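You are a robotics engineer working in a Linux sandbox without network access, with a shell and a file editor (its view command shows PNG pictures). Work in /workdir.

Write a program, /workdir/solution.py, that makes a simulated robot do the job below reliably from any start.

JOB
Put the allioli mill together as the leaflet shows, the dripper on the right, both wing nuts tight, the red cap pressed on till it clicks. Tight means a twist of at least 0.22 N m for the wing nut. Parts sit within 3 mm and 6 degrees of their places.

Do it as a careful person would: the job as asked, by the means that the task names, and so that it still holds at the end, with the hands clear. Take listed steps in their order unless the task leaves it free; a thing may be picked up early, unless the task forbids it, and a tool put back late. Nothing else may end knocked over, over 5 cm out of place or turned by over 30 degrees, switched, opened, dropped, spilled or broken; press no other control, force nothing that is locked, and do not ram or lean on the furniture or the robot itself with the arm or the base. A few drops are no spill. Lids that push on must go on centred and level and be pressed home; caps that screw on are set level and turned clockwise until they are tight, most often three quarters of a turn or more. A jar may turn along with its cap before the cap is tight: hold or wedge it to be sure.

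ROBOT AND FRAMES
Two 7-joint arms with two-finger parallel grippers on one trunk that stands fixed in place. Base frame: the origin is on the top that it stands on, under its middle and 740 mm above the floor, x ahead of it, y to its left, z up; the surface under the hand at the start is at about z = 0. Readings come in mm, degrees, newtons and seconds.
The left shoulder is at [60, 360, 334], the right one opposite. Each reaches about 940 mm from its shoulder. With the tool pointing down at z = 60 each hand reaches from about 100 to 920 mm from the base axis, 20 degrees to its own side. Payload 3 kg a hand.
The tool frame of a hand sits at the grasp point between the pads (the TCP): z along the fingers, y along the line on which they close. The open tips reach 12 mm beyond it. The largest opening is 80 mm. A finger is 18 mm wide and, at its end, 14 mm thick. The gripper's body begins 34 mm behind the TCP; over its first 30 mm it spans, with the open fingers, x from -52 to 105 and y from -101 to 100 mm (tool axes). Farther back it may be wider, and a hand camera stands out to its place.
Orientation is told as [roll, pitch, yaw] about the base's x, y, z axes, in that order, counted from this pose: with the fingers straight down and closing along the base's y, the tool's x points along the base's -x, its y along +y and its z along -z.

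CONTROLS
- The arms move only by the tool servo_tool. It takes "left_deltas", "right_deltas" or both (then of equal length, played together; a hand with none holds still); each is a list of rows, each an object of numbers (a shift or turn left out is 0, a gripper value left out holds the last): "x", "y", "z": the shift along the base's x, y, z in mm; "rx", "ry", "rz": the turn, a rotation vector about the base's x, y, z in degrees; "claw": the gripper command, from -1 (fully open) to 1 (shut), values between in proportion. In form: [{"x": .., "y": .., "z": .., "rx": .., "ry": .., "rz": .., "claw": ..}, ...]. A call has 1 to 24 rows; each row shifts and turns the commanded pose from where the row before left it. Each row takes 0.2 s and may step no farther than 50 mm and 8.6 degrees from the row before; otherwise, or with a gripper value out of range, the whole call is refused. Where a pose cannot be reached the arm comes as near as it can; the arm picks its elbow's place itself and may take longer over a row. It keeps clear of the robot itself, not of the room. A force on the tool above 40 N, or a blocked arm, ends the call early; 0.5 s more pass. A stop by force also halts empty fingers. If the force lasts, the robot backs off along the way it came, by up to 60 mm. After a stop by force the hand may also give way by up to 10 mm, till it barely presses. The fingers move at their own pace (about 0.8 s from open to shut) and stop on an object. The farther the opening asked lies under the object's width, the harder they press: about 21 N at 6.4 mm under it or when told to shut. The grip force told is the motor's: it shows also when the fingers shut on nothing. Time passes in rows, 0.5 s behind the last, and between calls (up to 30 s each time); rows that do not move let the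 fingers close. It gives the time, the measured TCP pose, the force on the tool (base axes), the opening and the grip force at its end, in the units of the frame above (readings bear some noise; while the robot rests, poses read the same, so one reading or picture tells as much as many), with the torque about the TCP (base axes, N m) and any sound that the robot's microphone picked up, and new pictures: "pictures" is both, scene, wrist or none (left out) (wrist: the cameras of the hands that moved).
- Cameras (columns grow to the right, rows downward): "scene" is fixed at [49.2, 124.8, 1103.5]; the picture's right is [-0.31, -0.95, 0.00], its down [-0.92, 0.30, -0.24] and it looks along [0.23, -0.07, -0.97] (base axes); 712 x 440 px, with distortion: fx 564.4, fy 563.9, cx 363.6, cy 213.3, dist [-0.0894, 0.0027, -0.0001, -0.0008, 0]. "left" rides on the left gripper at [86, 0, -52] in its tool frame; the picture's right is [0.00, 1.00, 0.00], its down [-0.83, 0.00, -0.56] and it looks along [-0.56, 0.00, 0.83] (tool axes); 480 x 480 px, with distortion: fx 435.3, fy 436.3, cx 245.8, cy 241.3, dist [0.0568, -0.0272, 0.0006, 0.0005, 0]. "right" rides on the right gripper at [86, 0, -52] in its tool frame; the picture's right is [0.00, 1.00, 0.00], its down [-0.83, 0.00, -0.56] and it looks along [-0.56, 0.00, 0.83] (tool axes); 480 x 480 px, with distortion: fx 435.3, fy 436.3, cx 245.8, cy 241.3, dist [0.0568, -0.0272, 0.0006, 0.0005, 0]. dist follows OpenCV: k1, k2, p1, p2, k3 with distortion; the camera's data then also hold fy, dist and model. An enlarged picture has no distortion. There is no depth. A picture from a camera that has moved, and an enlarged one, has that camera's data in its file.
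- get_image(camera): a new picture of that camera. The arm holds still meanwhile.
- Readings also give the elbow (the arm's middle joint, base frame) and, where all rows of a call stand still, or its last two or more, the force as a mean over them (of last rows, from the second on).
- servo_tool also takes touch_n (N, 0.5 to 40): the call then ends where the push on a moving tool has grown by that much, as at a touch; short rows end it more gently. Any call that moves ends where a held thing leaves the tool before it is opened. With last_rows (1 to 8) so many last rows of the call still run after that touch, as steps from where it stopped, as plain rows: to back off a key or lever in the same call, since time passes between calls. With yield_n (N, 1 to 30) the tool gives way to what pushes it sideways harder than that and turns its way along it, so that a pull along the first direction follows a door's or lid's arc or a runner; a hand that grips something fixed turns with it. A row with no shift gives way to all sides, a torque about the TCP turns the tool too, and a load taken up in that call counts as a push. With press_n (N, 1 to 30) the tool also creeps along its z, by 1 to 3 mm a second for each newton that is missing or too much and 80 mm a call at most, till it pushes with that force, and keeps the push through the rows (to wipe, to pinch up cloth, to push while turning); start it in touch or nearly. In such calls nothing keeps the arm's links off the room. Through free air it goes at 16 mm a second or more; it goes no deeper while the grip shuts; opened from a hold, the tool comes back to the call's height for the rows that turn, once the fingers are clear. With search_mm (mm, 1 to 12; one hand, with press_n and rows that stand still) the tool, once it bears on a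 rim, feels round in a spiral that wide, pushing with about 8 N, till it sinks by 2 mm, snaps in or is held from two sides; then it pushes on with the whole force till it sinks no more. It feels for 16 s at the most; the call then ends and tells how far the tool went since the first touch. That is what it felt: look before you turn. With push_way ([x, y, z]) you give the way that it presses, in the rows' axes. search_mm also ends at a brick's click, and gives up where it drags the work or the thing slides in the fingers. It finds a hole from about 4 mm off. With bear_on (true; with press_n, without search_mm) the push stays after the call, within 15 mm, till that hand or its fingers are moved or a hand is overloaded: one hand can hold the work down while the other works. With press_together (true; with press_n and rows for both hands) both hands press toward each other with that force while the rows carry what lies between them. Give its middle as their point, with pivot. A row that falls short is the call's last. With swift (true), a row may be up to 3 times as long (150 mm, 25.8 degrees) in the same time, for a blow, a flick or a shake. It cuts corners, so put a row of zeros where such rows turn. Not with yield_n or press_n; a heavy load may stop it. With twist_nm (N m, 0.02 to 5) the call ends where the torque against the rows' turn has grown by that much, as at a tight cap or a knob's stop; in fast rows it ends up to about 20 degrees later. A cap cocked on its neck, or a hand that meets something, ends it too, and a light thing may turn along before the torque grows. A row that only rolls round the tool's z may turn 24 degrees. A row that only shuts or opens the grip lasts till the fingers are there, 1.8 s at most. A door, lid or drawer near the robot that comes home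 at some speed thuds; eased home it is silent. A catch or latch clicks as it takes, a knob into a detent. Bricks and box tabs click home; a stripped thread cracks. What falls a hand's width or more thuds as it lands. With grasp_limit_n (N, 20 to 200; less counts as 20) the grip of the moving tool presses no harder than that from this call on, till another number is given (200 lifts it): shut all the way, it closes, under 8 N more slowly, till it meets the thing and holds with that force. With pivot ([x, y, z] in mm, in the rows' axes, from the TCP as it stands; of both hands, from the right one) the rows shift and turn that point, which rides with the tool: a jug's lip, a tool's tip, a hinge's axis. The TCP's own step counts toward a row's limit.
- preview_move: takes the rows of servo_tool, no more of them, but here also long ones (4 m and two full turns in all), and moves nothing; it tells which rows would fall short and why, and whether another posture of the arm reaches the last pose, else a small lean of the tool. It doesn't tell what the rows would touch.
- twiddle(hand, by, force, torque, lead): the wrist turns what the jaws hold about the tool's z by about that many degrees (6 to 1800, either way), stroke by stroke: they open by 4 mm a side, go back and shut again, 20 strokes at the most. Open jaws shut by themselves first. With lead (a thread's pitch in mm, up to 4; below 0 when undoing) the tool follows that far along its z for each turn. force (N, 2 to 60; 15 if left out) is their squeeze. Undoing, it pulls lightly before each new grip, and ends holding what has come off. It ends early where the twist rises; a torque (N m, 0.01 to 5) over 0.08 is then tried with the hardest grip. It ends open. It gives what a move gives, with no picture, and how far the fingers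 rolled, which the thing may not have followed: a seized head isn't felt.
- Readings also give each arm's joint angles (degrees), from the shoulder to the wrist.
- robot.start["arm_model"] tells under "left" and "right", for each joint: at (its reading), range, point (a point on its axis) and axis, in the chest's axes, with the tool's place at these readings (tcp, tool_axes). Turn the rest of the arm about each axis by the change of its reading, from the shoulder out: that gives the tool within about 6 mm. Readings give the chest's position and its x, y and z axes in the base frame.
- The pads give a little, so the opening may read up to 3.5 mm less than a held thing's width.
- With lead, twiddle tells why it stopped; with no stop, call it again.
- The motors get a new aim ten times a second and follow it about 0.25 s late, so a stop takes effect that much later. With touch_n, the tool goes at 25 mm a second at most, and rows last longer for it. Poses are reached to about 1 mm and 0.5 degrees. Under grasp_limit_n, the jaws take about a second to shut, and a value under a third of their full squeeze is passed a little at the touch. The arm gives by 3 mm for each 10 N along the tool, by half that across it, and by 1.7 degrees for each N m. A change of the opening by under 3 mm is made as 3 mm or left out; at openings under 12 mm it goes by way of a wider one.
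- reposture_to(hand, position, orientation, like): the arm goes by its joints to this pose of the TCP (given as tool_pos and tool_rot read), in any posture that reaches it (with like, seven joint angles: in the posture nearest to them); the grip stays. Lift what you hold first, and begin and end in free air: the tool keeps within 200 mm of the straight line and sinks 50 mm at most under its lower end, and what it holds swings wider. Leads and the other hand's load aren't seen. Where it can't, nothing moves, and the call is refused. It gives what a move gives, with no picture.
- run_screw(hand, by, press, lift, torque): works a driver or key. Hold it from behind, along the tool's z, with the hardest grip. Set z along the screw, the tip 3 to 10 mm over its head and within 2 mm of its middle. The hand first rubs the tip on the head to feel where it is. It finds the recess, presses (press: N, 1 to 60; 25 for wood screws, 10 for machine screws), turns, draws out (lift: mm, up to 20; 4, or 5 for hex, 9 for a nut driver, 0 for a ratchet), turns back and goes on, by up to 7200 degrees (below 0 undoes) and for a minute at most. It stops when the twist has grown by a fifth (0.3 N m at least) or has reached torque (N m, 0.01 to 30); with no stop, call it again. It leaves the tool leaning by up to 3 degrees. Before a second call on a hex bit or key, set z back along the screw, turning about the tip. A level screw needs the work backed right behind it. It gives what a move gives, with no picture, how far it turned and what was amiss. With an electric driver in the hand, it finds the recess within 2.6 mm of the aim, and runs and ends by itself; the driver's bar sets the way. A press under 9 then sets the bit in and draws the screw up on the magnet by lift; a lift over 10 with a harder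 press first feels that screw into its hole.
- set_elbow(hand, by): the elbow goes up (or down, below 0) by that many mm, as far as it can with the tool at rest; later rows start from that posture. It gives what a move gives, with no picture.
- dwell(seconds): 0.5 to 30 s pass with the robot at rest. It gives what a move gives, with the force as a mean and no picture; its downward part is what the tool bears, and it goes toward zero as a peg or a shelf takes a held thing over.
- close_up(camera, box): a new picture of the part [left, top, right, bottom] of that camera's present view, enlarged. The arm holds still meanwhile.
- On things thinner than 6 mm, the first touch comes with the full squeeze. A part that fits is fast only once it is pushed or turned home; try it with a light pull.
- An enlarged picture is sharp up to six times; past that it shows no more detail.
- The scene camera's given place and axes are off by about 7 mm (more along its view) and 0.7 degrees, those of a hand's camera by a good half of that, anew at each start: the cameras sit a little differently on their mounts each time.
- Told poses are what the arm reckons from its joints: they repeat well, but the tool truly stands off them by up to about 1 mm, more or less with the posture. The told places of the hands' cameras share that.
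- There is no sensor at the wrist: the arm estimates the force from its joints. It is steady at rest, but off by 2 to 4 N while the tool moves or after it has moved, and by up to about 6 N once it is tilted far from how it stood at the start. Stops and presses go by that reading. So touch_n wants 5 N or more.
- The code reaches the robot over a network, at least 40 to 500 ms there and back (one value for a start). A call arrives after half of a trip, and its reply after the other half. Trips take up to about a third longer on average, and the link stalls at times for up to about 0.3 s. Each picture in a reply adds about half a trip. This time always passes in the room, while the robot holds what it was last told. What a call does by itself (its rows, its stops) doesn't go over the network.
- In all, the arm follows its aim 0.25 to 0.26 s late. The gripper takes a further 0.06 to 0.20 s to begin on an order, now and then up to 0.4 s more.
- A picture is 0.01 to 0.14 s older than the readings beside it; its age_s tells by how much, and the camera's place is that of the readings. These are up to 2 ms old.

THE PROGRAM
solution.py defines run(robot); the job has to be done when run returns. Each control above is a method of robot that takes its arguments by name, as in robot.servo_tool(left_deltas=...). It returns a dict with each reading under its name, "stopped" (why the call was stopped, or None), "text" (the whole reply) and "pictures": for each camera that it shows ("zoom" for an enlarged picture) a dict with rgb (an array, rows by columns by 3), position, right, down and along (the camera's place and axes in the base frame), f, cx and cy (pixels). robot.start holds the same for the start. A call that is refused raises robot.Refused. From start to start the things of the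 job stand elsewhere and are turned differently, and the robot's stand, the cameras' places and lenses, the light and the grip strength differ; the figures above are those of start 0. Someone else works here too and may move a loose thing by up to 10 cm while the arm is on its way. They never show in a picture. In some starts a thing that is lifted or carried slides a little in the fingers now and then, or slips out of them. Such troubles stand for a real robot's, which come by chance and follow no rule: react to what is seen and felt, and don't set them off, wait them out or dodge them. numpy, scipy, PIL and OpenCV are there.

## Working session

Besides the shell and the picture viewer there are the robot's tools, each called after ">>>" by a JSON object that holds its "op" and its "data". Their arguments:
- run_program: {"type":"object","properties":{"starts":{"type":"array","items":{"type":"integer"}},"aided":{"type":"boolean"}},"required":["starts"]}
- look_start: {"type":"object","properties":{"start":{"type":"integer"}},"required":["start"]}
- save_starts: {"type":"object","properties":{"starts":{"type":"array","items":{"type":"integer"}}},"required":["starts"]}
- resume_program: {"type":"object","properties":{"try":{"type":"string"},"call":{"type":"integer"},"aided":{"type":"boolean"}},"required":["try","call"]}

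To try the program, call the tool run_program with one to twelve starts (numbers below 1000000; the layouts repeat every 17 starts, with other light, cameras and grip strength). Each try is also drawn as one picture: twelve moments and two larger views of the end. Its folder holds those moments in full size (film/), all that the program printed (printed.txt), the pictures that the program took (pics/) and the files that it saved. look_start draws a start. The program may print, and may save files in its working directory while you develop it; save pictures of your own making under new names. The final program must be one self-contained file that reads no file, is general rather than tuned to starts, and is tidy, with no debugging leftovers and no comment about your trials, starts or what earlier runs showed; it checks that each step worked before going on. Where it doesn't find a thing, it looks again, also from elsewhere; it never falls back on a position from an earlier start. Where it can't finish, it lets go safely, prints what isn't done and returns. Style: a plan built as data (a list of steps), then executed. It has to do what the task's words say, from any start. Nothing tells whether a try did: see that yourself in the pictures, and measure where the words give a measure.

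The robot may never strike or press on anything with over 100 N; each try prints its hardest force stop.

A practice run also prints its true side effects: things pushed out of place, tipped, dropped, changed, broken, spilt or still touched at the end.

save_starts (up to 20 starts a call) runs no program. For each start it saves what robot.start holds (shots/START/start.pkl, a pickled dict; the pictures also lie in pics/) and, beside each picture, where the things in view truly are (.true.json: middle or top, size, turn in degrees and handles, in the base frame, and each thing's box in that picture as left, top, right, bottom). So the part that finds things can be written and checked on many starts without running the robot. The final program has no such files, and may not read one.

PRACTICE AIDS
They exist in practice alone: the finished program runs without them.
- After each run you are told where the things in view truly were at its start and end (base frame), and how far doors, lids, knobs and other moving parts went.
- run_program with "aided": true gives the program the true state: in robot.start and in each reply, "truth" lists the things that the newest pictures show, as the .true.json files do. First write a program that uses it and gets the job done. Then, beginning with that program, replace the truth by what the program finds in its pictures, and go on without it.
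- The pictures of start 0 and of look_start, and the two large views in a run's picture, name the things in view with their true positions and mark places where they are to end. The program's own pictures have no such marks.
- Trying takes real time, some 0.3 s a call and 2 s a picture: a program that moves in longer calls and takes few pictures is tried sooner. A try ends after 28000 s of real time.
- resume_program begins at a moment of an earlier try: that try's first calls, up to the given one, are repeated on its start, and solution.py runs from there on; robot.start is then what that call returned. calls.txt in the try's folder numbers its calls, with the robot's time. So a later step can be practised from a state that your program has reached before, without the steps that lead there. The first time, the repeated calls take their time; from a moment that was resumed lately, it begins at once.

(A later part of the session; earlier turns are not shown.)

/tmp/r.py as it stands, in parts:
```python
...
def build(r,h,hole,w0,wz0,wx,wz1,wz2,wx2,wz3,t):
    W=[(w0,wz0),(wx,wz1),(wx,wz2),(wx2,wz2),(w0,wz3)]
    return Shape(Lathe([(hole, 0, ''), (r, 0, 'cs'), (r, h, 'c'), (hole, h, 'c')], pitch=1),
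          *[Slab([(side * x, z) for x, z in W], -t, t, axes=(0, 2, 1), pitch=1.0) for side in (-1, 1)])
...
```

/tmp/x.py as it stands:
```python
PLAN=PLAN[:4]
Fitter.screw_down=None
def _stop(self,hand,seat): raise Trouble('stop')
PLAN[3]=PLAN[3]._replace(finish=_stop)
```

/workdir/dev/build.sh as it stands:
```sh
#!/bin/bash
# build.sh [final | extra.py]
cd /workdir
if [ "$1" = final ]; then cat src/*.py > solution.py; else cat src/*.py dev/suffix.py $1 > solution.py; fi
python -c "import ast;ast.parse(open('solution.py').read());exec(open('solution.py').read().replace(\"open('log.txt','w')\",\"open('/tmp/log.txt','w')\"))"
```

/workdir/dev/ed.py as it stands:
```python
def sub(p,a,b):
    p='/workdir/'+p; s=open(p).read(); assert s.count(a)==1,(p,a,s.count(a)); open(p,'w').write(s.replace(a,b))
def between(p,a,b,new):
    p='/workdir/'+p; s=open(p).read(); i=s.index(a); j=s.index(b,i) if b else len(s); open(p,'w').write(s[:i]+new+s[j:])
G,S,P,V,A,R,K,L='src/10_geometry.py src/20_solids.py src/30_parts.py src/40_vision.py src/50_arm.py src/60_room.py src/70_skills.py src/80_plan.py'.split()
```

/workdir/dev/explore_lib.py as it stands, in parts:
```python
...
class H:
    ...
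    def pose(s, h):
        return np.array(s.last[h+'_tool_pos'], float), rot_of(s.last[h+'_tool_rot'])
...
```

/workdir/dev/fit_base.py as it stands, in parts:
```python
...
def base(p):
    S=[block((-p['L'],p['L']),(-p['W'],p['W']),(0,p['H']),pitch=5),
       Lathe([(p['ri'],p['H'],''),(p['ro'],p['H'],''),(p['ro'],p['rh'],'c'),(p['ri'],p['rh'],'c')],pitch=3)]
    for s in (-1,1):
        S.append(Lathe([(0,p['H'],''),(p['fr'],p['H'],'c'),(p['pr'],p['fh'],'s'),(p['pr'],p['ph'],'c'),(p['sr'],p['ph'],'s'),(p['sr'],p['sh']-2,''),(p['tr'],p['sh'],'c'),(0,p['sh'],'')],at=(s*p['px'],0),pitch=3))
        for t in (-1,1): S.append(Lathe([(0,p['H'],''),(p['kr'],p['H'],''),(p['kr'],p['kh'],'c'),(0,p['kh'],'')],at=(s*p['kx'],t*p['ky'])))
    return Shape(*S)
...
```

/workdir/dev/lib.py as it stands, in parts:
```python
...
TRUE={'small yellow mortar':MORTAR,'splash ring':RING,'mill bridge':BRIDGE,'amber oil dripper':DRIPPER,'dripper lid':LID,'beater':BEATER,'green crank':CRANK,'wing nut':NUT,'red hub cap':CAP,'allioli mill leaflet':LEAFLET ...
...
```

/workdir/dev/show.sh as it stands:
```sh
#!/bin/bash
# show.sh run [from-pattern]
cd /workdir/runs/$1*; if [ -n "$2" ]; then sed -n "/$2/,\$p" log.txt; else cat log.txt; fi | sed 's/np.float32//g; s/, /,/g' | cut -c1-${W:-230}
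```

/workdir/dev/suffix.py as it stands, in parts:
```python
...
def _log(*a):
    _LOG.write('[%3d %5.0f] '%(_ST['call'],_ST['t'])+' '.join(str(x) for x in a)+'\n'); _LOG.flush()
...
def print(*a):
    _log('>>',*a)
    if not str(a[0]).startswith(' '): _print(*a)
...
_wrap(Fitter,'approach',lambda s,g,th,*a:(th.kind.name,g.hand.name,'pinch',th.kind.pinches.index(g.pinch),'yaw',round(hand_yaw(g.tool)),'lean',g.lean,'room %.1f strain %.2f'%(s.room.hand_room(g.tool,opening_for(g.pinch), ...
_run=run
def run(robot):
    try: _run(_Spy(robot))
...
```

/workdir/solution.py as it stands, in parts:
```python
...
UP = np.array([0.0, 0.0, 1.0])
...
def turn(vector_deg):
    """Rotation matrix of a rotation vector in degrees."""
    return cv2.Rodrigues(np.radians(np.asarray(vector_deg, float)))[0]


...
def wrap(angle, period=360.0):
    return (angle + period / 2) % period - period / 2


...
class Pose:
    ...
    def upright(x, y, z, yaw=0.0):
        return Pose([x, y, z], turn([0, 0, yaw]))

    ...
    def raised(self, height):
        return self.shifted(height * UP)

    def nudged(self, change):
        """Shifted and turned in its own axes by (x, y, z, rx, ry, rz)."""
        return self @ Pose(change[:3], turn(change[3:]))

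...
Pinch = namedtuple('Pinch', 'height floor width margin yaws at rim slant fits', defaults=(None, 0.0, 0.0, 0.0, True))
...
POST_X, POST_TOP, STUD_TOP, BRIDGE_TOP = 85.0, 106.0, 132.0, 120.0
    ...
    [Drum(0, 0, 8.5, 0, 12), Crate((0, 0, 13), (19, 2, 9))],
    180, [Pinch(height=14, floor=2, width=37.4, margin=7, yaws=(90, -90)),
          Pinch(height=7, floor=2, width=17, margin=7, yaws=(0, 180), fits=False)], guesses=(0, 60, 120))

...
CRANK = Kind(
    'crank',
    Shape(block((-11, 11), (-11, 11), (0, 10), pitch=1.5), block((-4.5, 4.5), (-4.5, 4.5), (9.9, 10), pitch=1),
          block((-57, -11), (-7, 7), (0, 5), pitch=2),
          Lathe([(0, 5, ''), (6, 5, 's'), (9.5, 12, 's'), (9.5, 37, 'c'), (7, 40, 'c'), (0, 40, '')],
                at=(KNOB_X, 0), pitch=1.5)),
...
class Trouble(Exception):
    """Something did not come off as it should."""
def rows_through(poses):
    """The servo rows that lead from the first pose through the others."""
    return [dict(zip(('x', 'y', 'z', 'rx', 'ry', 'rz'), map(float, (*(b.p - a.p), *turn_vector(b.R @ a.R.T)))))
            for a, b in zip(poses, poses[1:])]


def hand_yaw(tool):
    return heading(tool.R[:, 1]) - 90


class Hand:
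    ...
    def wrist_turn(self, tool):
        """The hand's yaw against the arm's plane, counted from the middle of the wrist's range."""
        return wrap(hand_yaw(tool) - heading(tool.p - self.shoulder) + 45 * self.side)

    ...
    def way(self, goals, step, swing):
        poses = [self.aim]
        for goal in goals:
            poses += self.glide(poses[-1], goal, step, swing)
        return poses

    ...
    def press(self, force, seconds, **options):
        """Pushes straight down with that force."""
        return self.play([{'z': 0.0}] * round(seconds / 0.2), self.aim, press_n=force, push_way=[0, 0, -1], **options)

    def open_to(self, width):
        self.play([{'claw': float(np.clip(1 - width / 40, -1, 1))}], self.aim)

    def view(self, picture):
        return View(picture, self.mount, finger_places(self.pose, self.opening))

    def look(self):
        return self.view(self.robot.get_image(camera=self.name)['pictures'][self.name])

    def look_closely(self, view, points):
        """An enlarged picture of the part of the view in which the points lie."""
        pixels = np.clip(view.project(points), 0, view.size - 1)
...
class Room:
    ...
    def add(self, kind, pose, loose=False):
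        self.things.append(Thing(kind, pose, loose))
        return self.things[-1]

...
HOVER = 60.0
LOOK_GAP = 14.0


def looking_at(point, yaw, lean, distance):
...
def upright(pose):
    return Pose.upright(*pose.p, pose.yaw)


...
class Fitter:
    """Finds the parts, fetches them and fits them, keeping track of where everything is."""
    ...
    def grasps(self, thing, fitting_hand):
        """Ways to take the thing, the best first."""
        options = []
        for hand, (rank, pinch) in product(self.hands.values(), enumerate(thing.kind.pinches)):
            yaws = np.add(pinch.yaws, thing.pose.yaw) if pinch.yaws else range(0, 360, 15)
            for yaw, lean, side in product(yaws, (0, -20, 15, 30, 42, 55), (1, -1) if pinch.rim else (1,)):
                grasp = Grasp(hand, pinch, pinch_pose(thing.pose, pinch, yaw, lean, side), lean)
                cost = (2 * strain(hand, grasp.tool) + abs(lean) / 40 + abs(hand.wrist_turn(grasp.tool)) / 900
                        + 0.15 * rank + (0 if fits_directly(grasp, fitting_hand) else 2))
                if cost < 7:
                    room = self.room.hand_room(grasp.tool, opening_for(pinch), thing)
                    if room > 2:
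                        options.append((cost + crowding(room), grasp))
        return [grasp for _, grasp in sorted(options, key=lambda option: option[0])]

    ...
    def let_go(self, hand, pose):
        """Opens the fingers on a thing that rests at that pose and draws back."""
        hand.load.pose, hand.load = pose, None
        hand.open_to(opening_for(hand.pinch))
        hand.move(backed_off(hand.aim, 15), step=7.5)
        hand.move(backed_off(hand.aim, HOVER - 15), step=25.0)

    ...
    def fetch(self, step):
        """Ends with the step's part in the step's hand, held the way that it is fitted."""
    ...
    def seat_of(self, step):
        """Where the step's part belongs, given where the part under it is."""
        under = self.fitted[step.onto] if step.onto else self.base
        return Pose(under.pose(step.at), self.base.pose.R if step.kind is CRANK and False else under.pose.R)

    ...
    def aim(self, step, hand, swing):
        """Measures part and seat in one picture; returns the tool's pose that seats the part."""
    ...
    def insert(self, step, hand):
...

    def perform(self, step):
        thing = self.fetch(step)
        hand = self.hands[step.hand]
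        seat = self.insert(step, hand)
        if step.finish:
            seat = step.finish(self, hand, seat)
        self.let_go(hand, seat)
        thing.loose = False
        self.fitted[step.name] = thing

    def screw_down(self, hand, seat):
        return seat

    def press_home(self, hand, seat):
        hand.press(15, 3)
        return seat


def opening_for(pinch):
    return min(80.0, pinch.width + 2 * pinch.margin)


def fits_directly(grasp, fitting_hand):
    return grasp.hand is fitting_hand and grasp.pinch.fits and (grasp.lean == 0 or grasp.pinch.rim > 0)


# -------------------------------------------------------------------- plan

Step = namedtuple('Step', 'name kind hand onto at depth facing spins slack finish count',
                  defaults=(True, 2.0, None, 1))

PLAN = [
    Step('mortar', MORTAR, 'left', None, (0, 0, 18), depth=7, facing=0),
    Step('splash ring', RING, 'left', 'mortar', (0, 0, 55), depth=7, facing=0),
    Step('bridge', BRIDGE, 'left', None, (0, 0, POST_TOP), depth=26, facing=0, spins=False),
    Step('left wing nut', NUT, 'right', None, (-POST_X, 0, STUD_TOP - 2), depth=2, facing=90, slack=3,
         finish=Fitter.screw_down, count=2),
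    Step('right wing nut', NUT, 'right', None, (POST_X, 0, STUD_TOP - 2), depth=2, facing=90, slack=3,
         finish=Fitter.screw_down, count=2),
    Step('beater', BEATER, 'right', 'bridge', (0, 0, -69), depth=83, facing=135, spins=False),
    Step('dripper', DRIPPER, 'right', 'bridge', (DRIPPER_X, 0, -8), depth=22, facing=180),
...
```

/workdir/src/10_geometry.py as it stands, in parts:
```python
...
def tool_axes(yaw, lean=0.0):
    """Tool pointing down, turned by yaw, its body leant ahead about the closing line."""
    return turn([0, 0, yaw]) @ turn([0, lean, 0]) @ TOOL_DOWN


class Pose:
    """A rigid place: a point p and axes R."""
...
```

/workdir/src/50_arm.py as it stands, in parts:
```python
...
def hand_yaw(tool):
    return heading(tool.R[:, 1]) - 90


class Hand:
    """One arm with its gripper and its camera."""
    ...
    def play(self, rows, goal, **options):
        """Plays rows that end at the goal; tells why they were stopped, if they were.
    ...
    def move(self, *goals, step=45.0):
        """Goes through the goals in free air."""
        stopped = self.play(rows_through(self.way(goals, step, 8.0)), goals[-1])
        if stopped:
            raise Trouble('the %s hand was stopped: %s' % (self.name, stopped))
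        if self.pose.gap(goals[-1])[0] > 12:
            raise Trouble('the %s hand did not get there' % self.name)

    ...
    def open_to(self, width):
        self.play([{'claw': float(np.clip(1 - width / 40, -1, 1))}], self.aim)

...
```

```bash
cd /workdir; W=260 dev/show.sh 021
```

```text
[  1   282]     servo r 1  [300.1,85.0,136.7] [0.2,0.9,-31.4] F [-0.3,-2.0,-0.6] Mz 0.01 op 51.7   
[  2   283]     servo r 1  [300.6,84.9,137.4] [0.1,-0.4,-31.4] F [1.0,-2.1,-0.8] Mz 0.03 op 51.7   
[  3   288]     servo r 20  [300.8,85.1,136.8] [0.0,-0.2,120.1] F [-0.6,-2.6,1.3] Mz 0.04 op 51.7 [24,15,36,136,-16,33,-47]  
[  4   288] truth [([300.0,85.0,133.0],59.0,0,[122.0,144.0])] [0.17,-0.06,0.04] 0.0
[  5   291]     servo r 8  [300.6,85.1,137.2] [-0.1,0.0,58.8] F [0.9,-1.8,-0.6] Mz 0.08 op 51.7   
[  6   293]     servo r 8  [300.5,85.0,137.5] [0.1,0.0,-120.4] F [-0.5,-0.8,-0.1] Mz -0.03 op 51.7   
[  7   294]     servo r 1  [300.5,85.0,137.3] [0.1,0.0,-121.2] F [-0.7,-0.9,-0.4] Mz -0.01 op 20.5   
[  8   298]     servo r 10 {'twist_nm': 0.15} [300.7,85.4,137.2] [0.1,-0.2,16.7] F [-2.0,-0.9,0.3] Mz 0.11 op 20.7 [40,13,21,136,-9,32,51]  
[  9   298] truth [([300.0,85.0,133.0],-124.0,0,[122.0,144.0])] [0.18,0.11,0.11] 0.7
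[ 10   299]     servo r 1  [300.8,84.7,137.0] [0.1,-0.2,16.9] F [0.1,-1.0,-1.0] Mz 0.06 op 51.8   
[ 11   302]     servo r 10  [300.5,85.1,137.1] [0.2,0.0,-120.5] F [-0.9,-1.6,-0.8] Mz -0.04 op 51.8 [4,22,56,135,-31,37,-156]  
[ 12   303]     servo r 1  [300.5,85.2,137.1] [0.1,0.0,-120.9] F [-1.2,-1.5,-0.7] Mz -0.04 op 20.9   
[ 13   305]     servo r 10 {'twist_nm': 0.15} [300.7,85.3,137.0] [0.0,-0.2,171.7] F [1.8,-2.5,0.0] Mz -0.02 op 20.9 [16,17,44,136,-21,34,-95] STOP stopped in row 4 (right hand): the torque grew by the amount asked; the commanded pose is now the measured one
[ 14   305] truth [([300.0,85.0,133.0],-155.0,0,[122.0,144.0])] [0.24,0.34,-0.02] 0.0
[ 15   306]     servo r 1  [300.6,85.3,136.9] [0.0,-0.3,171.7] F [1.6,-2.4,-0.1] Mz -0.01 op 51.8   
[ 16   310]     servo r 18  [300.6,85.6,136.7] [0.0,-0.3,-41.1] F [-0.1,-1.7,-0.2] Mz 0.06 op 51.8 [-19,92,92,129,-91,93,-209]  right hand out of reach,approached as far as the arm can: row 7 (row 7: joint 7 at its end (1 is at the shoulder); short by 0.0 mm a
[ 17   311]     servo r 1  [300.4,85.6,136.6] [0.0,-0.3,-41.1] F [0.1,0.1,0.7] Mz -0.03 op 20.9   
[ 18   313]     servo r 10 {'twist_nm': 0.15} [300.4,84.9,136.5] [0.3,-0.5,-97.5] F [0.2,0.0,0.7] Mz -0.01 op 20.9 [-19,78,88,129,-82,82,-153] STOP stopped in row 3 (right hand): the torque grew by the amount asked; the commanded pose is now the measured one
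[ 19   313] truth [([300.0,85.0,133.0],119.0,0,[122.0,144.0])] [0.01,0.13,-0.01] 0.0
[ 20   314]     servo r 1  [300.2,84.9,136.5] [0.3,-0.5,-97.5] F [0.2,-0.1,0.8] Mz -0.02 op 51.8   
[ 21   316]     servo r 15  [299.9,84.9,136.3] [0.2,-0.2,-40.7] F [0.7,-1.5,0.7] Mz -0.06 op 51.8 [-19,88,91,130,-89,90,-209]  right hand out of reach,approached as far as the arm can: row 3 (row 3: joint 7 at its end (1 is at the shoulder); short by 0.0 mm an
[ 22   317]     servo r 1  [299.9,84.9,136.2] [0.2,-0.3,-40.9] F [0.5,-1.6,0.8] Mz -0.04 op 20.9   
[ 23   319]     servo r 10 {'twist_nm': 0.15} [300.3,85.4,137.2] [0.4,-0.7,-81.1] F [2.0,-1.2,-0.1] Mz 0.01 op 20.9 [-19,79,88,129,-83,82,-169] STOP stopped in row 4 (right hand): the torque grew by the amount asked; the commanded pose is now the measured one
[ 24   319] truth [([300.0,85.0,133.0],119.0,0,[122.0,144.0])] [0.15,0.27,0.01] 0.0
[ 25   320]     servo r 1  [300.4,85.4,137.1] [0.4,-0.7,-81.3] F [1.8,-1.1,-0.2] Mz 0.01 op 51.8   
[ 26   322]     servo r 14  [300.3,85.2,137.0] [0.3,-0.5,-40.9] F [-0.6,-1.6,0.7] Mz 0.01 op 51.8 [-19,88,91,130,-88,90,-209]  right hand out of reach,approached as far as the arm can: row 2 (row 2: joint 7 at its end (1 is at the shoulder); short by 0.0 mm an
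[ 27   323]     servo r 1  [300.3,85.2,136.9] [0.3,-0.6,-41.1] F [-0.7,-1.6,0.7] Mz 0.04 op 20.9   
[ 28   325]     servo r 7 {'twist_nm': 0.15} [300.5,85.6,137.3] [0.4,-0.7,168.6] F [0.6,-1.6,0.7] Mz 0.08 op 21.1   
[ 29   325] truth [([300.0,85.0,132.0],30.0,0,[121.0,143.0])] [0.15,0.11,0.08] 1.1
[ 30   327]     servo r 2  [300.6,85.6,137.3] [0.4,-0.6,164.1] F [0.4,-1.8,0.0] Mz 0.02 op 21.1   
[ 31   327] truth [([300.0,85.0,132.0],26.0,0,[121.0,143.0])] [0.18,0.06,0.02] 0.9
[ 32   328]     servo r 2  [300.6,85.5,137.2] [0.4,-0.6,159.2] F [0.7,-0.5,1.4] Mz 0.0 op 21.1   
[ 33   328] truth [([300.0,85.0,132.0],21.0,0,[121.0,143.0])] [-0.01,0.11,0.0] 0.6
[ 34   330]     servo r 2  [300.6,85.5,137.2] [0.4,-0.6,154.2] F [1.2,-1.8,0.0] Mz 0.16 op 21.1   
[ 35   330] truth [([300.0,85.0,132.0],16.0,0,[121.0,143.0])] [0.11,0.18,0.16] 0.9
[ 36   331]     servo r 2  [300.6,85.4,137.2] [0.4,-0.7,149.3] F [0.2,-3.4,-0.5] Mz 0.11 op 21.1   
[ 37   331] truth [([300.0,85.0,132.0],11.0,0,[121.0,143.0])] [0.34,0.08,0.11] 1.3
[ 38   333]     servo r 2  [300.7,85.3,137.2] [0.4,-0.6,143.9] F [-0.3,-2.2,-1.0] Mz 0.12 op 21.1   
[ 39   333] truth [([300.0,85.0,132.0],5.0,0,[121.0,143.0])] [0.17,0.07,0.12] 0.9
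[ 40   334]     servo r 2  [300.6,85.2,137.2] [0.4,-0.6,139.1] F [-0.8,-1.0,-0.4] Mz 0.11 op 21.1   
[ 41   334] truth [([300.0,85.0,132.0],1.0,0,[121.0,143.0])] [0.14,-0.11,0.11] 0.4
[ 42   336]     servo r 2  [300.6,85.2,137.1] [0.4,-0.6,134.1] F [-2.4,-1.0,0.0] Mz -0.04 op 21.1   
[ 43   336] truth [([300.0,85.0,132.0],-4.0,0,[121.0,143.0])] [0.14,-0.07,-0.04] 0.9
[ 44   337]     servo r 2  [300.6,85.1,137.1] [0.4,-0.6,129.1] F [-1.2,-3.0,-0.9] Mz 0.04 op 21.1   
[ 45   337] truth [([300.0,85.0,132.0],-9.0,0,[121.0,143.0])] [0.13,-0.06,0.04] 1.0
[ 46   338]     servo r 2  [300.6,85.0,137.1] [0.4,-0.6,124.1] F [-0.7,-2.1,-0.4] Mz 0.05 op 21.1   
[ 47   338] truth [([300.0,85.0,132.0],-14.0,0,[121.0,143.0])] [0.16,0.11,0.05] 0.8
[ 48   340]     servo r 2  [300.6,84.9,137.1] [0.5,-0.6,119.1] F [-0.3,-1.1,0.1] Mz 0.07 op 21.1   
[ 49   340] truth [([300.0,85.0,132.0],-19.0,0,[121.0,143.0])] [0.07,0.1,0.07] 0.9
[ 50   341]     servo r 2  [300.5,84.9,137.0] [0.5,-0.5,114.0] F [-0.5,-1.6,-0.1] Mz 0.11 op 21.1   
[ 51   341] truth [([300.0,85.0,132.0],-25.0,0,[121.0,143.0])] [0.03,0.16,0.11] 0.9
[ 52   343]     servo r 2  [300.2,85.0,136.9] [0.5,-0.5,109.3] F [-0.7,-3.4,0.7] Mz 0.05 op 20.9   
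[ 53   343] truth [([300.0,85.0,132.0],-29.0,0,[121.0,143.0])] [0.25,0.11,0.05] 0.0
[ 54   344]     servo r 3  [300.2,84.9,136.9] [0.5,-0.6,104.0] F [0.4,-2.7,0.8] Mz 0.09 op 21.1   
[ 55   344] truth [([300.0,85.0,132.0],-35.0,0,[121.0,143.0])] [0.25,0.2,0.09] 0.8
[ 56   346]     servo r 2  [300.1,84.9,136.9] [0.5,-0.6,99.2] F [-0.3,-2.0,1.0] Mz 0.04 op 21.1   
[ 57   346] truth [([300.0,85.0,132.0],-39.0,0,[121.0,143.0])] [0.19,0.13,0.04] 0.6
[ 58   347]     servo r 2  [300.1,85.1,136.7] [0.6,-0.5,94.3] F [-3.8,-2.3,0.8] Mz 0.07 op 21.1   
[ 59   347] truth [([300.0,85.0,132.0],-45.0,0,[121.0,143.0])] [0.08,0.04,0.07] 1.3
[ 60   349]     servo r 2  [300.1,84.6,136.6] [0.2,-0.5,89.4] F [-2.0,-2.3,-0.1] Mz -0.04 op 21.1   
[ 61   349] truth [([300.0,85.0,132.0],-49.0,0,[121.0,143.0])] [0.16,0.02,-0.04] 0.4
[ 62   351]     servo r 2  [300.1,85.2,137.0] [0.3,-0.5,84.1] F [-2.0,-1.2,1.2] Mz 0.01 op 20.9   
[ 63   351] truth [([300.0,85.0,132.0],-56.0,0,[121.0,143.0])] [0.0,-0.01,0.01] 0.1
[ 64   352]     servo r 2  [300.2,85.1,137.0] [0.4,-0.4,79.3] F [-3.4,-1.7,0.8] Mz 0.04 op 21.1   
[ 65   352] truth [([300.0,85.0,132.0],-60.0,0,[121.0,143.0])] [0.11,-0.03,0.04] 1.0
[ 66   354]     servo r 2  [300.1,85.0,136.9] [0.5,-0.4,74.3] F [-2.0,-2.7,-0.8] Mz 0.09 op 21.1   
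[ 67   354] truth [([300.0,85.0,132.0],-65.0,0,[121.0,143.0])] [0.2,0.15,0.09] 0.7
[ 68   355]     servo r 2  [300.2,85.0,136.9] [0.3,-0.5,69.3] F [-2.9,-2.0,-0.4] Mz 0.03 op 21.1   
[ 69   355] truth [([300.0,85.0,132.0],-70.0,0,[121.0,143.0])] [0.16,0.03,0.03] 1.3
[ 70   356]     servo r 2  [300.1,85.0,136.9] [0.4,-0.5,63.9] F [-1.3,-1.6,0.5] Mz 0.02 op 21.1   
[ 71   356] truth [([300.0,85.0,132.0],-75.0,0,[121.0,143.0])] [0.21,0.02,0.02] 0.7
[ 72   358]     servo r 2  [300.1,85.0,136.9] [0.4,-0.4,59.1] F [-0.9,-2.5,1.6] Mz -0.02 op 20.9   
[ 73   358] truth [([300.0,85.0,132.0],-80.0,0,[121.0,143.0])] [0.23,0.15,-0.02] 0.5
[ 74   359]     servo r 2  [300.1,85.0,136.8] [0.5,-0.4,54.3] F [-1.9,-3.0,1.5] Mz -0.06 op 20.9   
[ 75   359] truth [([300.0,85.0,132.0],-85.0,0,[121.0,143.0])] [0.25,0.14,-0.06] 1.2
[ 76   361]     servo r 2  [300.6,85.2,136.7] [0.2,-0.6,49.4] F [-3.0,-1.7,0.1] Mz 0.05 op 21.1   
[ 77   361] truth [([300.0,85.0,132.0],-92.0,0,[121.0,143.0])] [0.12,-0.03,0.05] 0.7
[ 78   362]     servo r 2  [300.5,85.1,136.7] [0.2,-0.7,44.1] F [-3.5,-1.5,-0.3] Mz 0.12 op 20.9   
[ 79   362] truth [([300.0,85.0,132.0],-97.0,0,[121.0,143.0])] [-0.04,-0.04,0.12] 0.8
[ 80   364]     servo r 2  [300.4,85.2,136.6] [0.2,-0.6,39.4] F [-3.0,-2.5,-2.5] Mz 0.03 op 20.9   
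[ 81   364] truth [([300.0,85.0,132.0],-101.0,0,[121.0,143.0])] [0.15,0.06,0.03] 0.9
```

```bash
cd /workdir; cat > /tmp/e.py <<'E'
def _tr(rep,word):
    return [(t['centre'],t['yaw'],t['tilt'],t['foot_top_z']) for t in rep.get('truth') or [] if word in t['name']]
def _run(robot):
    h=Hand(robot,'right')
    def peek(n=0):
        ms=[h.reply['right_moment'][2]]+[robot.r.servo_tool(right_deltas=[{'z':0.0}])['right_moment'][2] for i in range(n)]
        rep=robot.r.get_image(camera='right'); _log('truth',_tr(rep,'nut')[-1][1],'hand',round(hand_yaw(h.pose),1),ms,'mean %.2f'%np.mean(ms),'grip',h.reply['right_grasp_force'],h.opening,[ (k,v) for k,v in h.reply.items() if not re.match('left|right|chest|text|truth|pictures|t$|stopped',k)])
    at=lambda yaw: Pose([300.2,85.1,137],tool_axes(yaw))
    h.open_to(52)
    h.move(at(hand_yaw(h.pose))); h.move(at(59))
    def roll(a,b,step,**o):
        n=int(np.ceil(abs(b-a)/step)); return h.play([{'rz':(b-a)/n}]*n,at(b),**o)
    roll(59,239,24)
    for i in range(4):
        h.open_to(21); roll(239,239-220,24); peek(); h.open_to(52); roll(19,239,24)
    h.open_to(21); roll(239,239-40-130,24); peek(5)
    y=69
    for i in range(20):
        roll(y,y-5,2.5); y-=5; peek(5)
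E
dev/build.sh /tmp/e.py
```

```text
(no output)
```

>>> {"op": "resume_program", "data": {"try": "018_start3", "call": 131, "aided": true}}

```text
start 3: the program ran to its end; ended at 454 s after 172 calls; force stops 0; side effects: am nut1 is still touched; picture: runs/022_start3/film.png
truly, at the start (base frame, mm): small yellow mortar middle [226.0, 226.0, 31.0], turned -80.0 degrees; splash ring middle [223.0, 378.0, 13.0], turned -79.0 degrees; mill bridge middle [438.0, 266.0, 21.0], turned -87.0 degrees; amber oil dripper middle [474.0, -254.0, 47.0], turned -100.0 degrees; dripper lid middle [308.0, -289.0, 12.0], turned -97.0 degrees; beater middle [459.0, -337.0, 97.0], turned -100.0 degrees; green crank middle [359.0, -401.0, 20.0], turned -93.0 degrees; wing nut middle [210.0, -148.0, 11.0], turned -139.0 degrees; wing nut middle [451.0, -100.0, 11.0], turned -48.0 degrees; red hub cap middle [292.0, -187.0, 9.0], turned -71.0 degrees; allioli mill leaflet middle [602.0, 84.0, 133.0], turned -89.0 degrees; beater holder middle [466.0, -298.0, 49.0], turned -100.0 degrees; bridge rest middle [438.0, 266.0, 7.0], turned -87.0 degrees
truly, at the end (base frame, mm): small yellow mortar middle [300.0, 0.0, 49.0], turned -94.0 degrees; splash ring middle [300.0, -1.0, 86.0], turned -166.0 degrees; mill bridge middle [300.0, 0.0, 113.0], turned -90.0 degrees; wing nut middle [210.0, -148.0, 11.0], turned -139.0 degrees; wing nut middle [300.0, 85.0, 131.0], turned -168.0 degrees; red hub cap middle [292.0, -187.0, 9.0], turned -71.0 degrees; bridge rest middle [438.0, 266.0, 7.0], turned -87.0 degrees; allioli mill leaflet middle [602.0, 84.0, 133.0], turned -89.0 degrees
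```

```bash
cd /workdir; W=200 dev/show.sh 022 | grep -E 'truth|STOP|Trace'
```

```text
[  6   293] truth -121.0 hand 18.8 [0.03] mean 0.03 grip 0.4 20.7 []
[ 10   301] truth 59.0 hand 18.5 [0.02] mean 0.02 grip 0.3 20.9 []
[ 14   310] truth -120.0 hand 18.7 [-0.01] mean -0.01 grip 0.5 21.1 []
[ 18   318] truth 59.0 hand 18.6 [-0.05] mean -0.05 grip 0.3 21.1 []
[ 22   326] truth -71.0 hand 68.8 [0.0,0.0,-0.03,-0.04,-0.02,-0.04] mean -0.02 grip 0.0 21.1 []
[ 23   332] truth -75.0 hand 64.1 [0.05,0.04,0.03,0.04,0.02,0.03] mean 0.03 grip 1.4 21.2 []
[ 24   338] truth -79.0 hand 59.2 [0.09,0.09,0.1,0.1,0.09,0.09] mean 0.09 grip 1.0 21.4 []
[ 25   344] truth -84.0 hand 54.1 [0.13,0.09,0.12,0.12,0.12,0.1] mean 0.11 grip 1.4 21.4 []
[ 26   350] truth -89.0 hand 49.1 [0.16,0.15,0.15,0.14,0.14,0.13] mean 0.14 grip 2.0 21.4 []
[ 27   356] truth -94.0 hand 43.9 [0.11,0.09,0.1,0.07,0.07,0.08] mean 0.09 grip 1.0 21.4 []
[ 28   363] truth -108.0 hand 39.2 [0.06,0.12,0.12,0.09,0.12,0.11] mean 0.10 grip 0.1 21.2 []
[ 29   369] truth -108.0 hand 34.0 [0.07,0.07,0.07,0.07,0.06,0.07] mean 0.07 grip 0.0 21.2 []
[ 30   376] truth -113.0 hand 29.1 [0.18,0.18,0.16,0.18,0.17,0.16] mean 0.17 grip 7.3 18.5 []
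[ 31   382] truth -117.0 hand 24.6 [0.38,0.31,0.28,0.25,0.25,0.22] mean 0.28 grip 9.0 19.1 []
[ 32   388] truth -121.0 hand 20.1 [0.55,0.47,0.41,0.36,0.33,0.31] mean 0.41 grip 10.0 19.3 []
[ 33   394] truth -125.0 hand 14.9 [0.5,0.37,0.36,0.3,0.3,0.29] mean 0.35 grip 12.0 19.6 []
[ 34   400] truth -130.0 hand 10.0 [0.66,0.51,0.44,0.41,0.41,0.38] mean 0.47 grip 11.8 20.0 []
[ 35   406] truth -134.0 hand 5.4 [0.77,0.61,0.55,0.51,0.49,0.48] mean 0.57 grip 14.3 20.3 []
[ 36   412] truth -138.0 hand 0.5 [0.83,0.6,0.55,0.48,0.46,0.46] mean 0.56 grip 15.9 20.5 []
[ 37   418] truth -142.0 hand -4.4 [0.93,0.69,0.59,0.53,0.53,0.47] mean 0.62 grip 16.8 20.9 []
[ 38   424] truth -151.0 hand -9.0 [0.98,0.78,0.0,0.01,0.01,-0.01] mean 0.29 grip 18.1 21.2 []
[ 39   431] truth -153.0 hand -13.0 [1.04,1.06,1.07,0.97,0.97,0.97] mean 1.01 grip 37.0 20.2 []
[ 40   437] truth -158.0 hand -17.5 [1.37,1.13,0.98,0.96,0.94,0.86] mean 1.04 grip 32.5 19.1 []
[ 41   443] truth -163.0 hand -22.1 [1.27,1.14,1.02,0.9,0.83,0.86] mean 1.00 grip 31.8 18.9 []
[ 42   449] truth -168.0 hand -27.3 [1.56,1.2,1.08,1.04,1.02,1.02] mean 1.15 grip 33.3 19.3 []
```

```bash
cd /workdir; python - <<'E'
exec(open('dev/ed.py').read())
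sub(P,"""[Pinch(height=14, floor=2, width=37.4, margin=7, yaws=(90, -90)),
          Pinch(height=7, floor=2, width=17, margin=7, yaws=(0, 180), fits=False)]""",
"""[Pinch(height=7, floor=2, width=17, margin=8, yaws=(0, 180)),
          Pinch(height=7, floor=2, width=17, margin=9, yaws=(-25, 25, 155, 205)),
          Pinch(height=14, floor=2, width=37.4, margin=7, yaws=(90, -90))]""")
sub(A,"""    def open_to(self, width):
        self.play([{'claw': float(np.clip(1 - width / 40, -1, 1))}], self.aim)
""","""    def open_to(self, width):
        self.play([claw_row(width)], self.aim)

    def roll(self, width, goal, step, **options):
        \"\"\"Sets the opening, then turns about the upright to the goal; tells why it was stopped, if it was.\"\"\"
        return self.play([claw_row(width)] + rows_through(self.way([goal], 5.0, step)), goal, **options)

    def twist(self):
        \"\"\"The torque that works against a clockwise turn.\"\"\"
        return self.reply[self.name + '_moment'][2]
""")
sub(A,"def hand_yaw(tool):","""def claw_row(width):
    return {'claw': float(np.clip(1 - width / 40, -1, 1))}


def hand_yaw(tool):""")
sub(K,"+ 0.15 * rank + (0 if fits_directly(grasp, fitting_hand) else 2))","+ 0.15 * rank + 2 * (not fits_directly(grasp, fitting_hand))\n                        + 0.8 * (hand is not fitting_hand))")
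sub(K,"self.base.pose.R if step.kind is CRANK and False else under.pose.R","under.pose.R")
between(K,"    def perform(self, step):","def opening_for",'''    def perform(self, step):
        thing = self.fetch(step)
        hand = self.hands[step.hand]
        seat = self.insert(step, hand)
        (step.finish or Fitter.let_go)(self, hand, seat)
        thing.loose = False
        self.fitted[step.name] = thing

    def screw_down(self, hand, seat):
        """Runs a wing nut down in half turns, the fingers standing round its boss and driving the wings."""
        nut, hand.load = hand.load, None
        centre = (hand.aim @ hand.grip).p * (1, 1, 0) + (BRIDGE_TOP + 17) * UP
        middle = -hand.wrist_turn(Pose(centre, tool_axes(0)))

        def at(yaw):
            return Pose(centre, tool_axes(middle + yaw))

        first = wrap(seat.yaw - middle - 50, 180) + 50
        for start in [first] + [90 + WING_LAG / 2] * 17:
            hand.roll(NUT_FREE, at(start), 23.0)
            if self.drive_wings(hand, at(-90 - WING_LAG / 2)):
                nut.pose = Pose.upright(*centre[:2], BRIDGE_TOP, hand_yaw(hand.pose) + WING_LAG)
                hand.roll(NUT_FREE, hand.aim.nudged([0, 0, 0, 0, 0, -10]), 10.0)
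                hand.move(hand.aim.raised(HOVER), step=15.0)
                return
        raise Trouble('the wing nut does not get tight')

    def drive_wings(self, hand, end):
        """One stroke; tells whether the nut is tight."""
        step = 12.0
        for _ in range(6):
            if not hand.roll(NUT_DRIVE, end, step, twist_nm=NUT_TWIST - max(0.0, min(hand.twist(), 0.2)) * (step < 12)):
                return False
            if hand.twist() > NUT_TWIST:
                return True
            step = 4.0
        return False

    def press_home(self, hand, seat):
        hand.press(15, 3)
        self.let_go(hand, seat)


''')
sub(K,"LOOK_GAP = 14.0\n","LOOK_GAP = 14.0\nNUT_FREE, NUT_DRIVE, WING_LAG, NUT_TWIST = 52.0, 21.0, 40.0, 0.42\n")
sub(L,"STUD_TOP - 2), depth=2, facing=90, slack=3,\n         finish=Fitter.screw_down, count=2),\n    Step('right","STUD_TOP - 6), depth=6, facing=90,\n         finish=Fitter.screw_down, count=2),\n    Step('right")
sub(L,"STUD_TOP - 2), depth=2, facing=90, slack=3,","STUD_TOP - 6), depth=6, facing=90,")
sub('dev/suffix.py',"_run=run\n",'''def _P(p): return p and (p.p.tolist(),p.R.tolist())
_KN={id(v):k for k,v in list(globals().items()) if isinstance(v,Kind)}
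def _dump(F,name):
    st=dict(call=_ST['call'],things=[(_KN[id(t.kind)],_P(t.pose),{k:v for k,v in vars(t).items() if k not in('kind','pose') and isinstance(v,(bool,int,float))}) for t in F.room.things],fitted={k:F.room.things.index(t) for k,t in F.fitted.items()},base=F.room.things.index(F.base),
        hands={n:dict(mount=h.mount.tolist(),home=_P(h.home),mill=_P(h.mill),aim=_P(h.aim)) for n,h in F.hands.items()})
    open('state_%s.txt'%name.replace(' ','_'),'w').write(repr(st))
def _restore(F,st):
    F.room.things=[]
    for k,p,d in st['things']: vars(F.room.add(globals()[k],Pose(*p))).update(d)
    F.base=F.room.things[st['base']]; F.fitted={k:F.room.things[i] for k,i in st['fitted'].items()}
    for n,d in st['hands'].items():
        h=F.hands[n]; h.mount=np.array(d['mount']); h.home,h.mill,h.aim=[Pose(*d[k]) for k in('home','mill','aim')]
    _ST['call']=st['call']
_perform=Fitter.perform
def _pf(self,step):
    _dump(self,step.name); r=_perform(self,step)
    w={'splash ring':'ring','left wing nut':'nut','right wing nut':'nut','red cap':'cap','dripper':'oil dripper'}.get(step.name,step.name)
    if _ST['truth']: _log('  TRUE',[(t['centre'][:2],t['foot_top_z'][0],t['yaw'],t['tilt']) for t in _ST['truth'] if t['name'].endswith(w)])
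    return r
Fitter.perform=_pf
_run=run
''')
E
cat > dev/resume.sh <<'E'
#!/bin/bash
# resume.sh RUN step_name [last_step_name] [extra.py]: builds solution.py to go on from that step; prints try and call
cd /workdir; d=$(ls -d runs/$1*|head -1); s=$d/state_$2.txt
{ echo "_STATE=$(cat $s)"; echo "Fitter.survey=lambda self:_restore(self,_STATE)"; echo "_names=[s.name.replace(' ','_') for s in PLAN]; _FULL=PLAN; PLAN=PLAN[_names.index('$2'):_names.index('${3:-red_cap}')+1]"; [ -n "$4" ] && cat $4; } > /tmp/resume_extra.py
dev/build.sh /tmp/resume_extra.py; echo "try $(basename $d) call $(python -c "print(eval(open('$s').read())['call'])")"
E
chmod +x dev/resume.sh; echo 'PLAN=PLAN[:6]' > /tmp/x.py; dev/build.sh /tmp/x.py; python dev/plan_test.py | cut -d' ' -f1,5-
```

```text
0 nut:r0/0(10,0.0) nut:r2/0(19,0.0) beat:r0/0(5,0.0) drip:r0/0(28,0.0) lid:r0/0(22,0.5) cran:*r1/30(20,0.0) cap:*r0/15(25,0.0)
1 nut:*r0/30(16,0.0) nut:*r2/15(20,0.0) beat:r0/0(5,0.0) drip:r0/0(29,0.0) lid:*r0/15(7,0.2) cran:*r1/15(20,0.0) cap:*r0/42(25,0.1)
2 nut:*r2/30(14,0.0) nut:*l1/0(19,0.3) beat:r0/0(5,0.0) drip:r0/0(27,0.0) lid:*r0/15(20,0.5) cran:*r1/42(19,0.0) cap:*r0/55(8,0.0)
3 nut:*r1/30(7,0.0) nut:r2/0(19,0.0) beat:r0/0(5,0.0) drip:r0/0(29,0.0) lid:*r0/30(29,0.0) cran:r0/0(20,1.1) cap:*r0/15(18,0.0)
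4 nut:*r0/15(23,0.0) nut:*r1/42(16,0.0) beat:r0/0(5,0.0) drip:r0/0(28,0.0) lid:*r0/15(18,0.0) cran:*r1/15(9,0.0) cap:*r0/55(8,0.2)
5 nut:*r0/15(13,0.0) nut:r1/0(16,0.0) beat:r0/0(5,0.0) drip:r0/0(21,0.0) lid:*r0/30(23,0.0) cran:r0/0(20,1.1) cap:*r0/30(29,0.0)
6 nut:*r0/30(10,0.0) nut:r1/0(6,1.3) beat:r0/0(5,0.0) drip:r0/0(29,0.0) lid:*l0/-20(24,0.7) cran:*r1/42(19,0.0) cap:*r0/55(8,0.2)
7 nut:r0/0(23,1.1) nut:r2/0(6,0.2) beat:r0/0(5,0.0) drip:r0/0(21,0.0) lid:r0/0(6,0.0) cran:r0/0(20,0.0) cap:*l0/-20(22,0.7)
8 nut:*l0/0(24,0.4) nut:r0/0(10,0.0) beat:r0/0(5,0.0) drip:r0/0(29,0.0) lid:r0/0(20,0.2) cran:*r1/30(14,0.0) cap:*r0/30(20,0.0)
9 nut:*l1/15(19,0.1) nut:*l0/0(26,0.4) beat:r0/0(5,0.0) drip:r0/0(27,0.0) lid:*r0/15(10,0.3) cran:*l1/30(20,1.0) cap:*r0/42(20,0.0)
10 nut:*r0/30(20,0.0) nut:*r1/15(21,0.3) beat:r0/0(5,0.0) drip:r0/0(29,0.0) lid:*r0/30(13,0.0) cran:*r1/42(19,0.0) cap:r0/0(30,0.3)
11 nut:r0/0(26,0.0) nut:r0/0(24,0.0) beat:r0/0(5,0.0) drip:r0/0(29,0.0) lid:r0/0(27,0.7) cran:*r1/30(20,0.0) cap:*r0/15(31,0.0)
12 nut:*r0/30(5,0.0) nut:r1/0(16,1.5) beat:r0/0(5,0.0) drip:r0/0(22,0.0) lid:*r0/30(11,0.0) cran:r0/0(20,0.0) cap:*r0/42(26,0.0)
13 wing nut NONE beat:r0/0(5,0.0) drip:r0/0(19,0.0) lid:*r0/30(20,0.0) cran:*r1/42(19,0.0) cap:r0/0(21,1.2)
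14 drip:r0/0(29,0.0) lid:*r0/15(35,0.0) cran:*r1/30(20,0.0) cap:r0/0(25,0.0)
15 nut:*r0/30(20,0.0) nut:r2/0(15,0.0) beat:r0/0(5,0.0) drip:r0/0(29,0.0) lid:*r0/30(16,0.0) cran:*r1/55(20,0.0) cap:r0/0(31,1.3)
16 nut:*r1/30(8,0.0) nut:r1/0(18,0.0) beat:r0/0(5,0.0) drip:r0/0(25,0.0) lid:*r0/15(14,0.0) cran:r0/0(20,0.0) cap:*r0/30(27,0.0)
```

>>> {"op": "run_program", "data": {"starts": [3], "aided": true}}

```text
start 3: the program ran to its end; ended at 210 s after 146 calls; force stops 1, the hardest at 40 N; side effects: am bridge is still touched; picture: runs/023_start3/film.png
truly, at the start (base frame, mm): small yellow mortar middle [226.0, 226.0, 31.0], turned -80.0 degrees; splash ring middle [223.0, 378.0, 13.0], turned -79.0 degrees; mill bridge middle [438.0, 266.0, 21.0], turned -87.0 degrees; amber oil dripper middle [474.0, -254.0, 47.0], turned -100.0 degrees; dripper lid middle [308.0, -289.0, 12.0], turned -97.0 degrees; beater middle [459.0, -337.0, 97.0], turned -100.0 degrees; green crank middle [359.0, -401.0, 20.0], turned -93.0 degrees; wing nut middle [210.0, -148.0, 11.0], turned -139.0 degrees; wing nut middle [451.0, -100.0, 11.0], turned -48.0 degrees; red hub cap middle [292.0, -187.0, 9.0], turned -71.0 degrees; allioli mill leaflet middle [602.0, 84.0, 133.0], turned -89.0 degrees; beater holder middle [466.0, -298.0, 49.0], turned -100.0 degrees; bridge rest middle [438.0, 266.0, 7.0], turned -87.0 degrees
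truly, at the end (base frame, mm): small yellow mortar middle [300.0, 0.0, 49.0], turned -94.0 degrees; splash ring middle [300.0, -1.0, 86.0], turned -151.0 degrees; mill bridge middle [300.0, 1.0, 114.0], turned -90.0 degrees; dripper lid middle [308.0, -289.0, 12.0], turned -97.0 degrees; wing nut middle [210.0, -148.0, 11.0], turned -139.0 degrees; wing nut middle [451.0, -100.0, 11.0], turned -48.0 degrees; beater holder middle [466.0, -298.0, 49.0], turned -100.0 degrees; bridge rest middle [438.0, 266.0, 7.0], turned -87.0 degrees; allioli mill leaflet middle [602.0, 84.0, 133.0], turned -89.0 degrees
mortar
splash ring
bridge
left wing nut
the fingers met something beside the wing nut
the fingers met something beside the wing nut
the fingers met something beside the wing nut
the right hand was stopped: stopped in row 11 (right hand): the force on the tool passed its limit at 40 N (the readings are from after the stop); the commanded pose is now the measured one
the fingers met something beside the wing nut
the fingers met something beside the wing nut
~~~~~~~~~~~~~~^^^^^^
  File "solution.py", line 1422, in _pf
    _dump(self,step.name); r=_perform(self,step)
                             ~~~~~~~~^^^^^^^^^^^
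  File "solution.py", line 1260, in perform
    thing = self.fetch(step)
  File "solution.py", line 1206, in fetch
    raise Trouble('the %s cannot be taken upright' % step.kind.name)
<run_path>.Trouble: the wing nut cannot be taken upright
```

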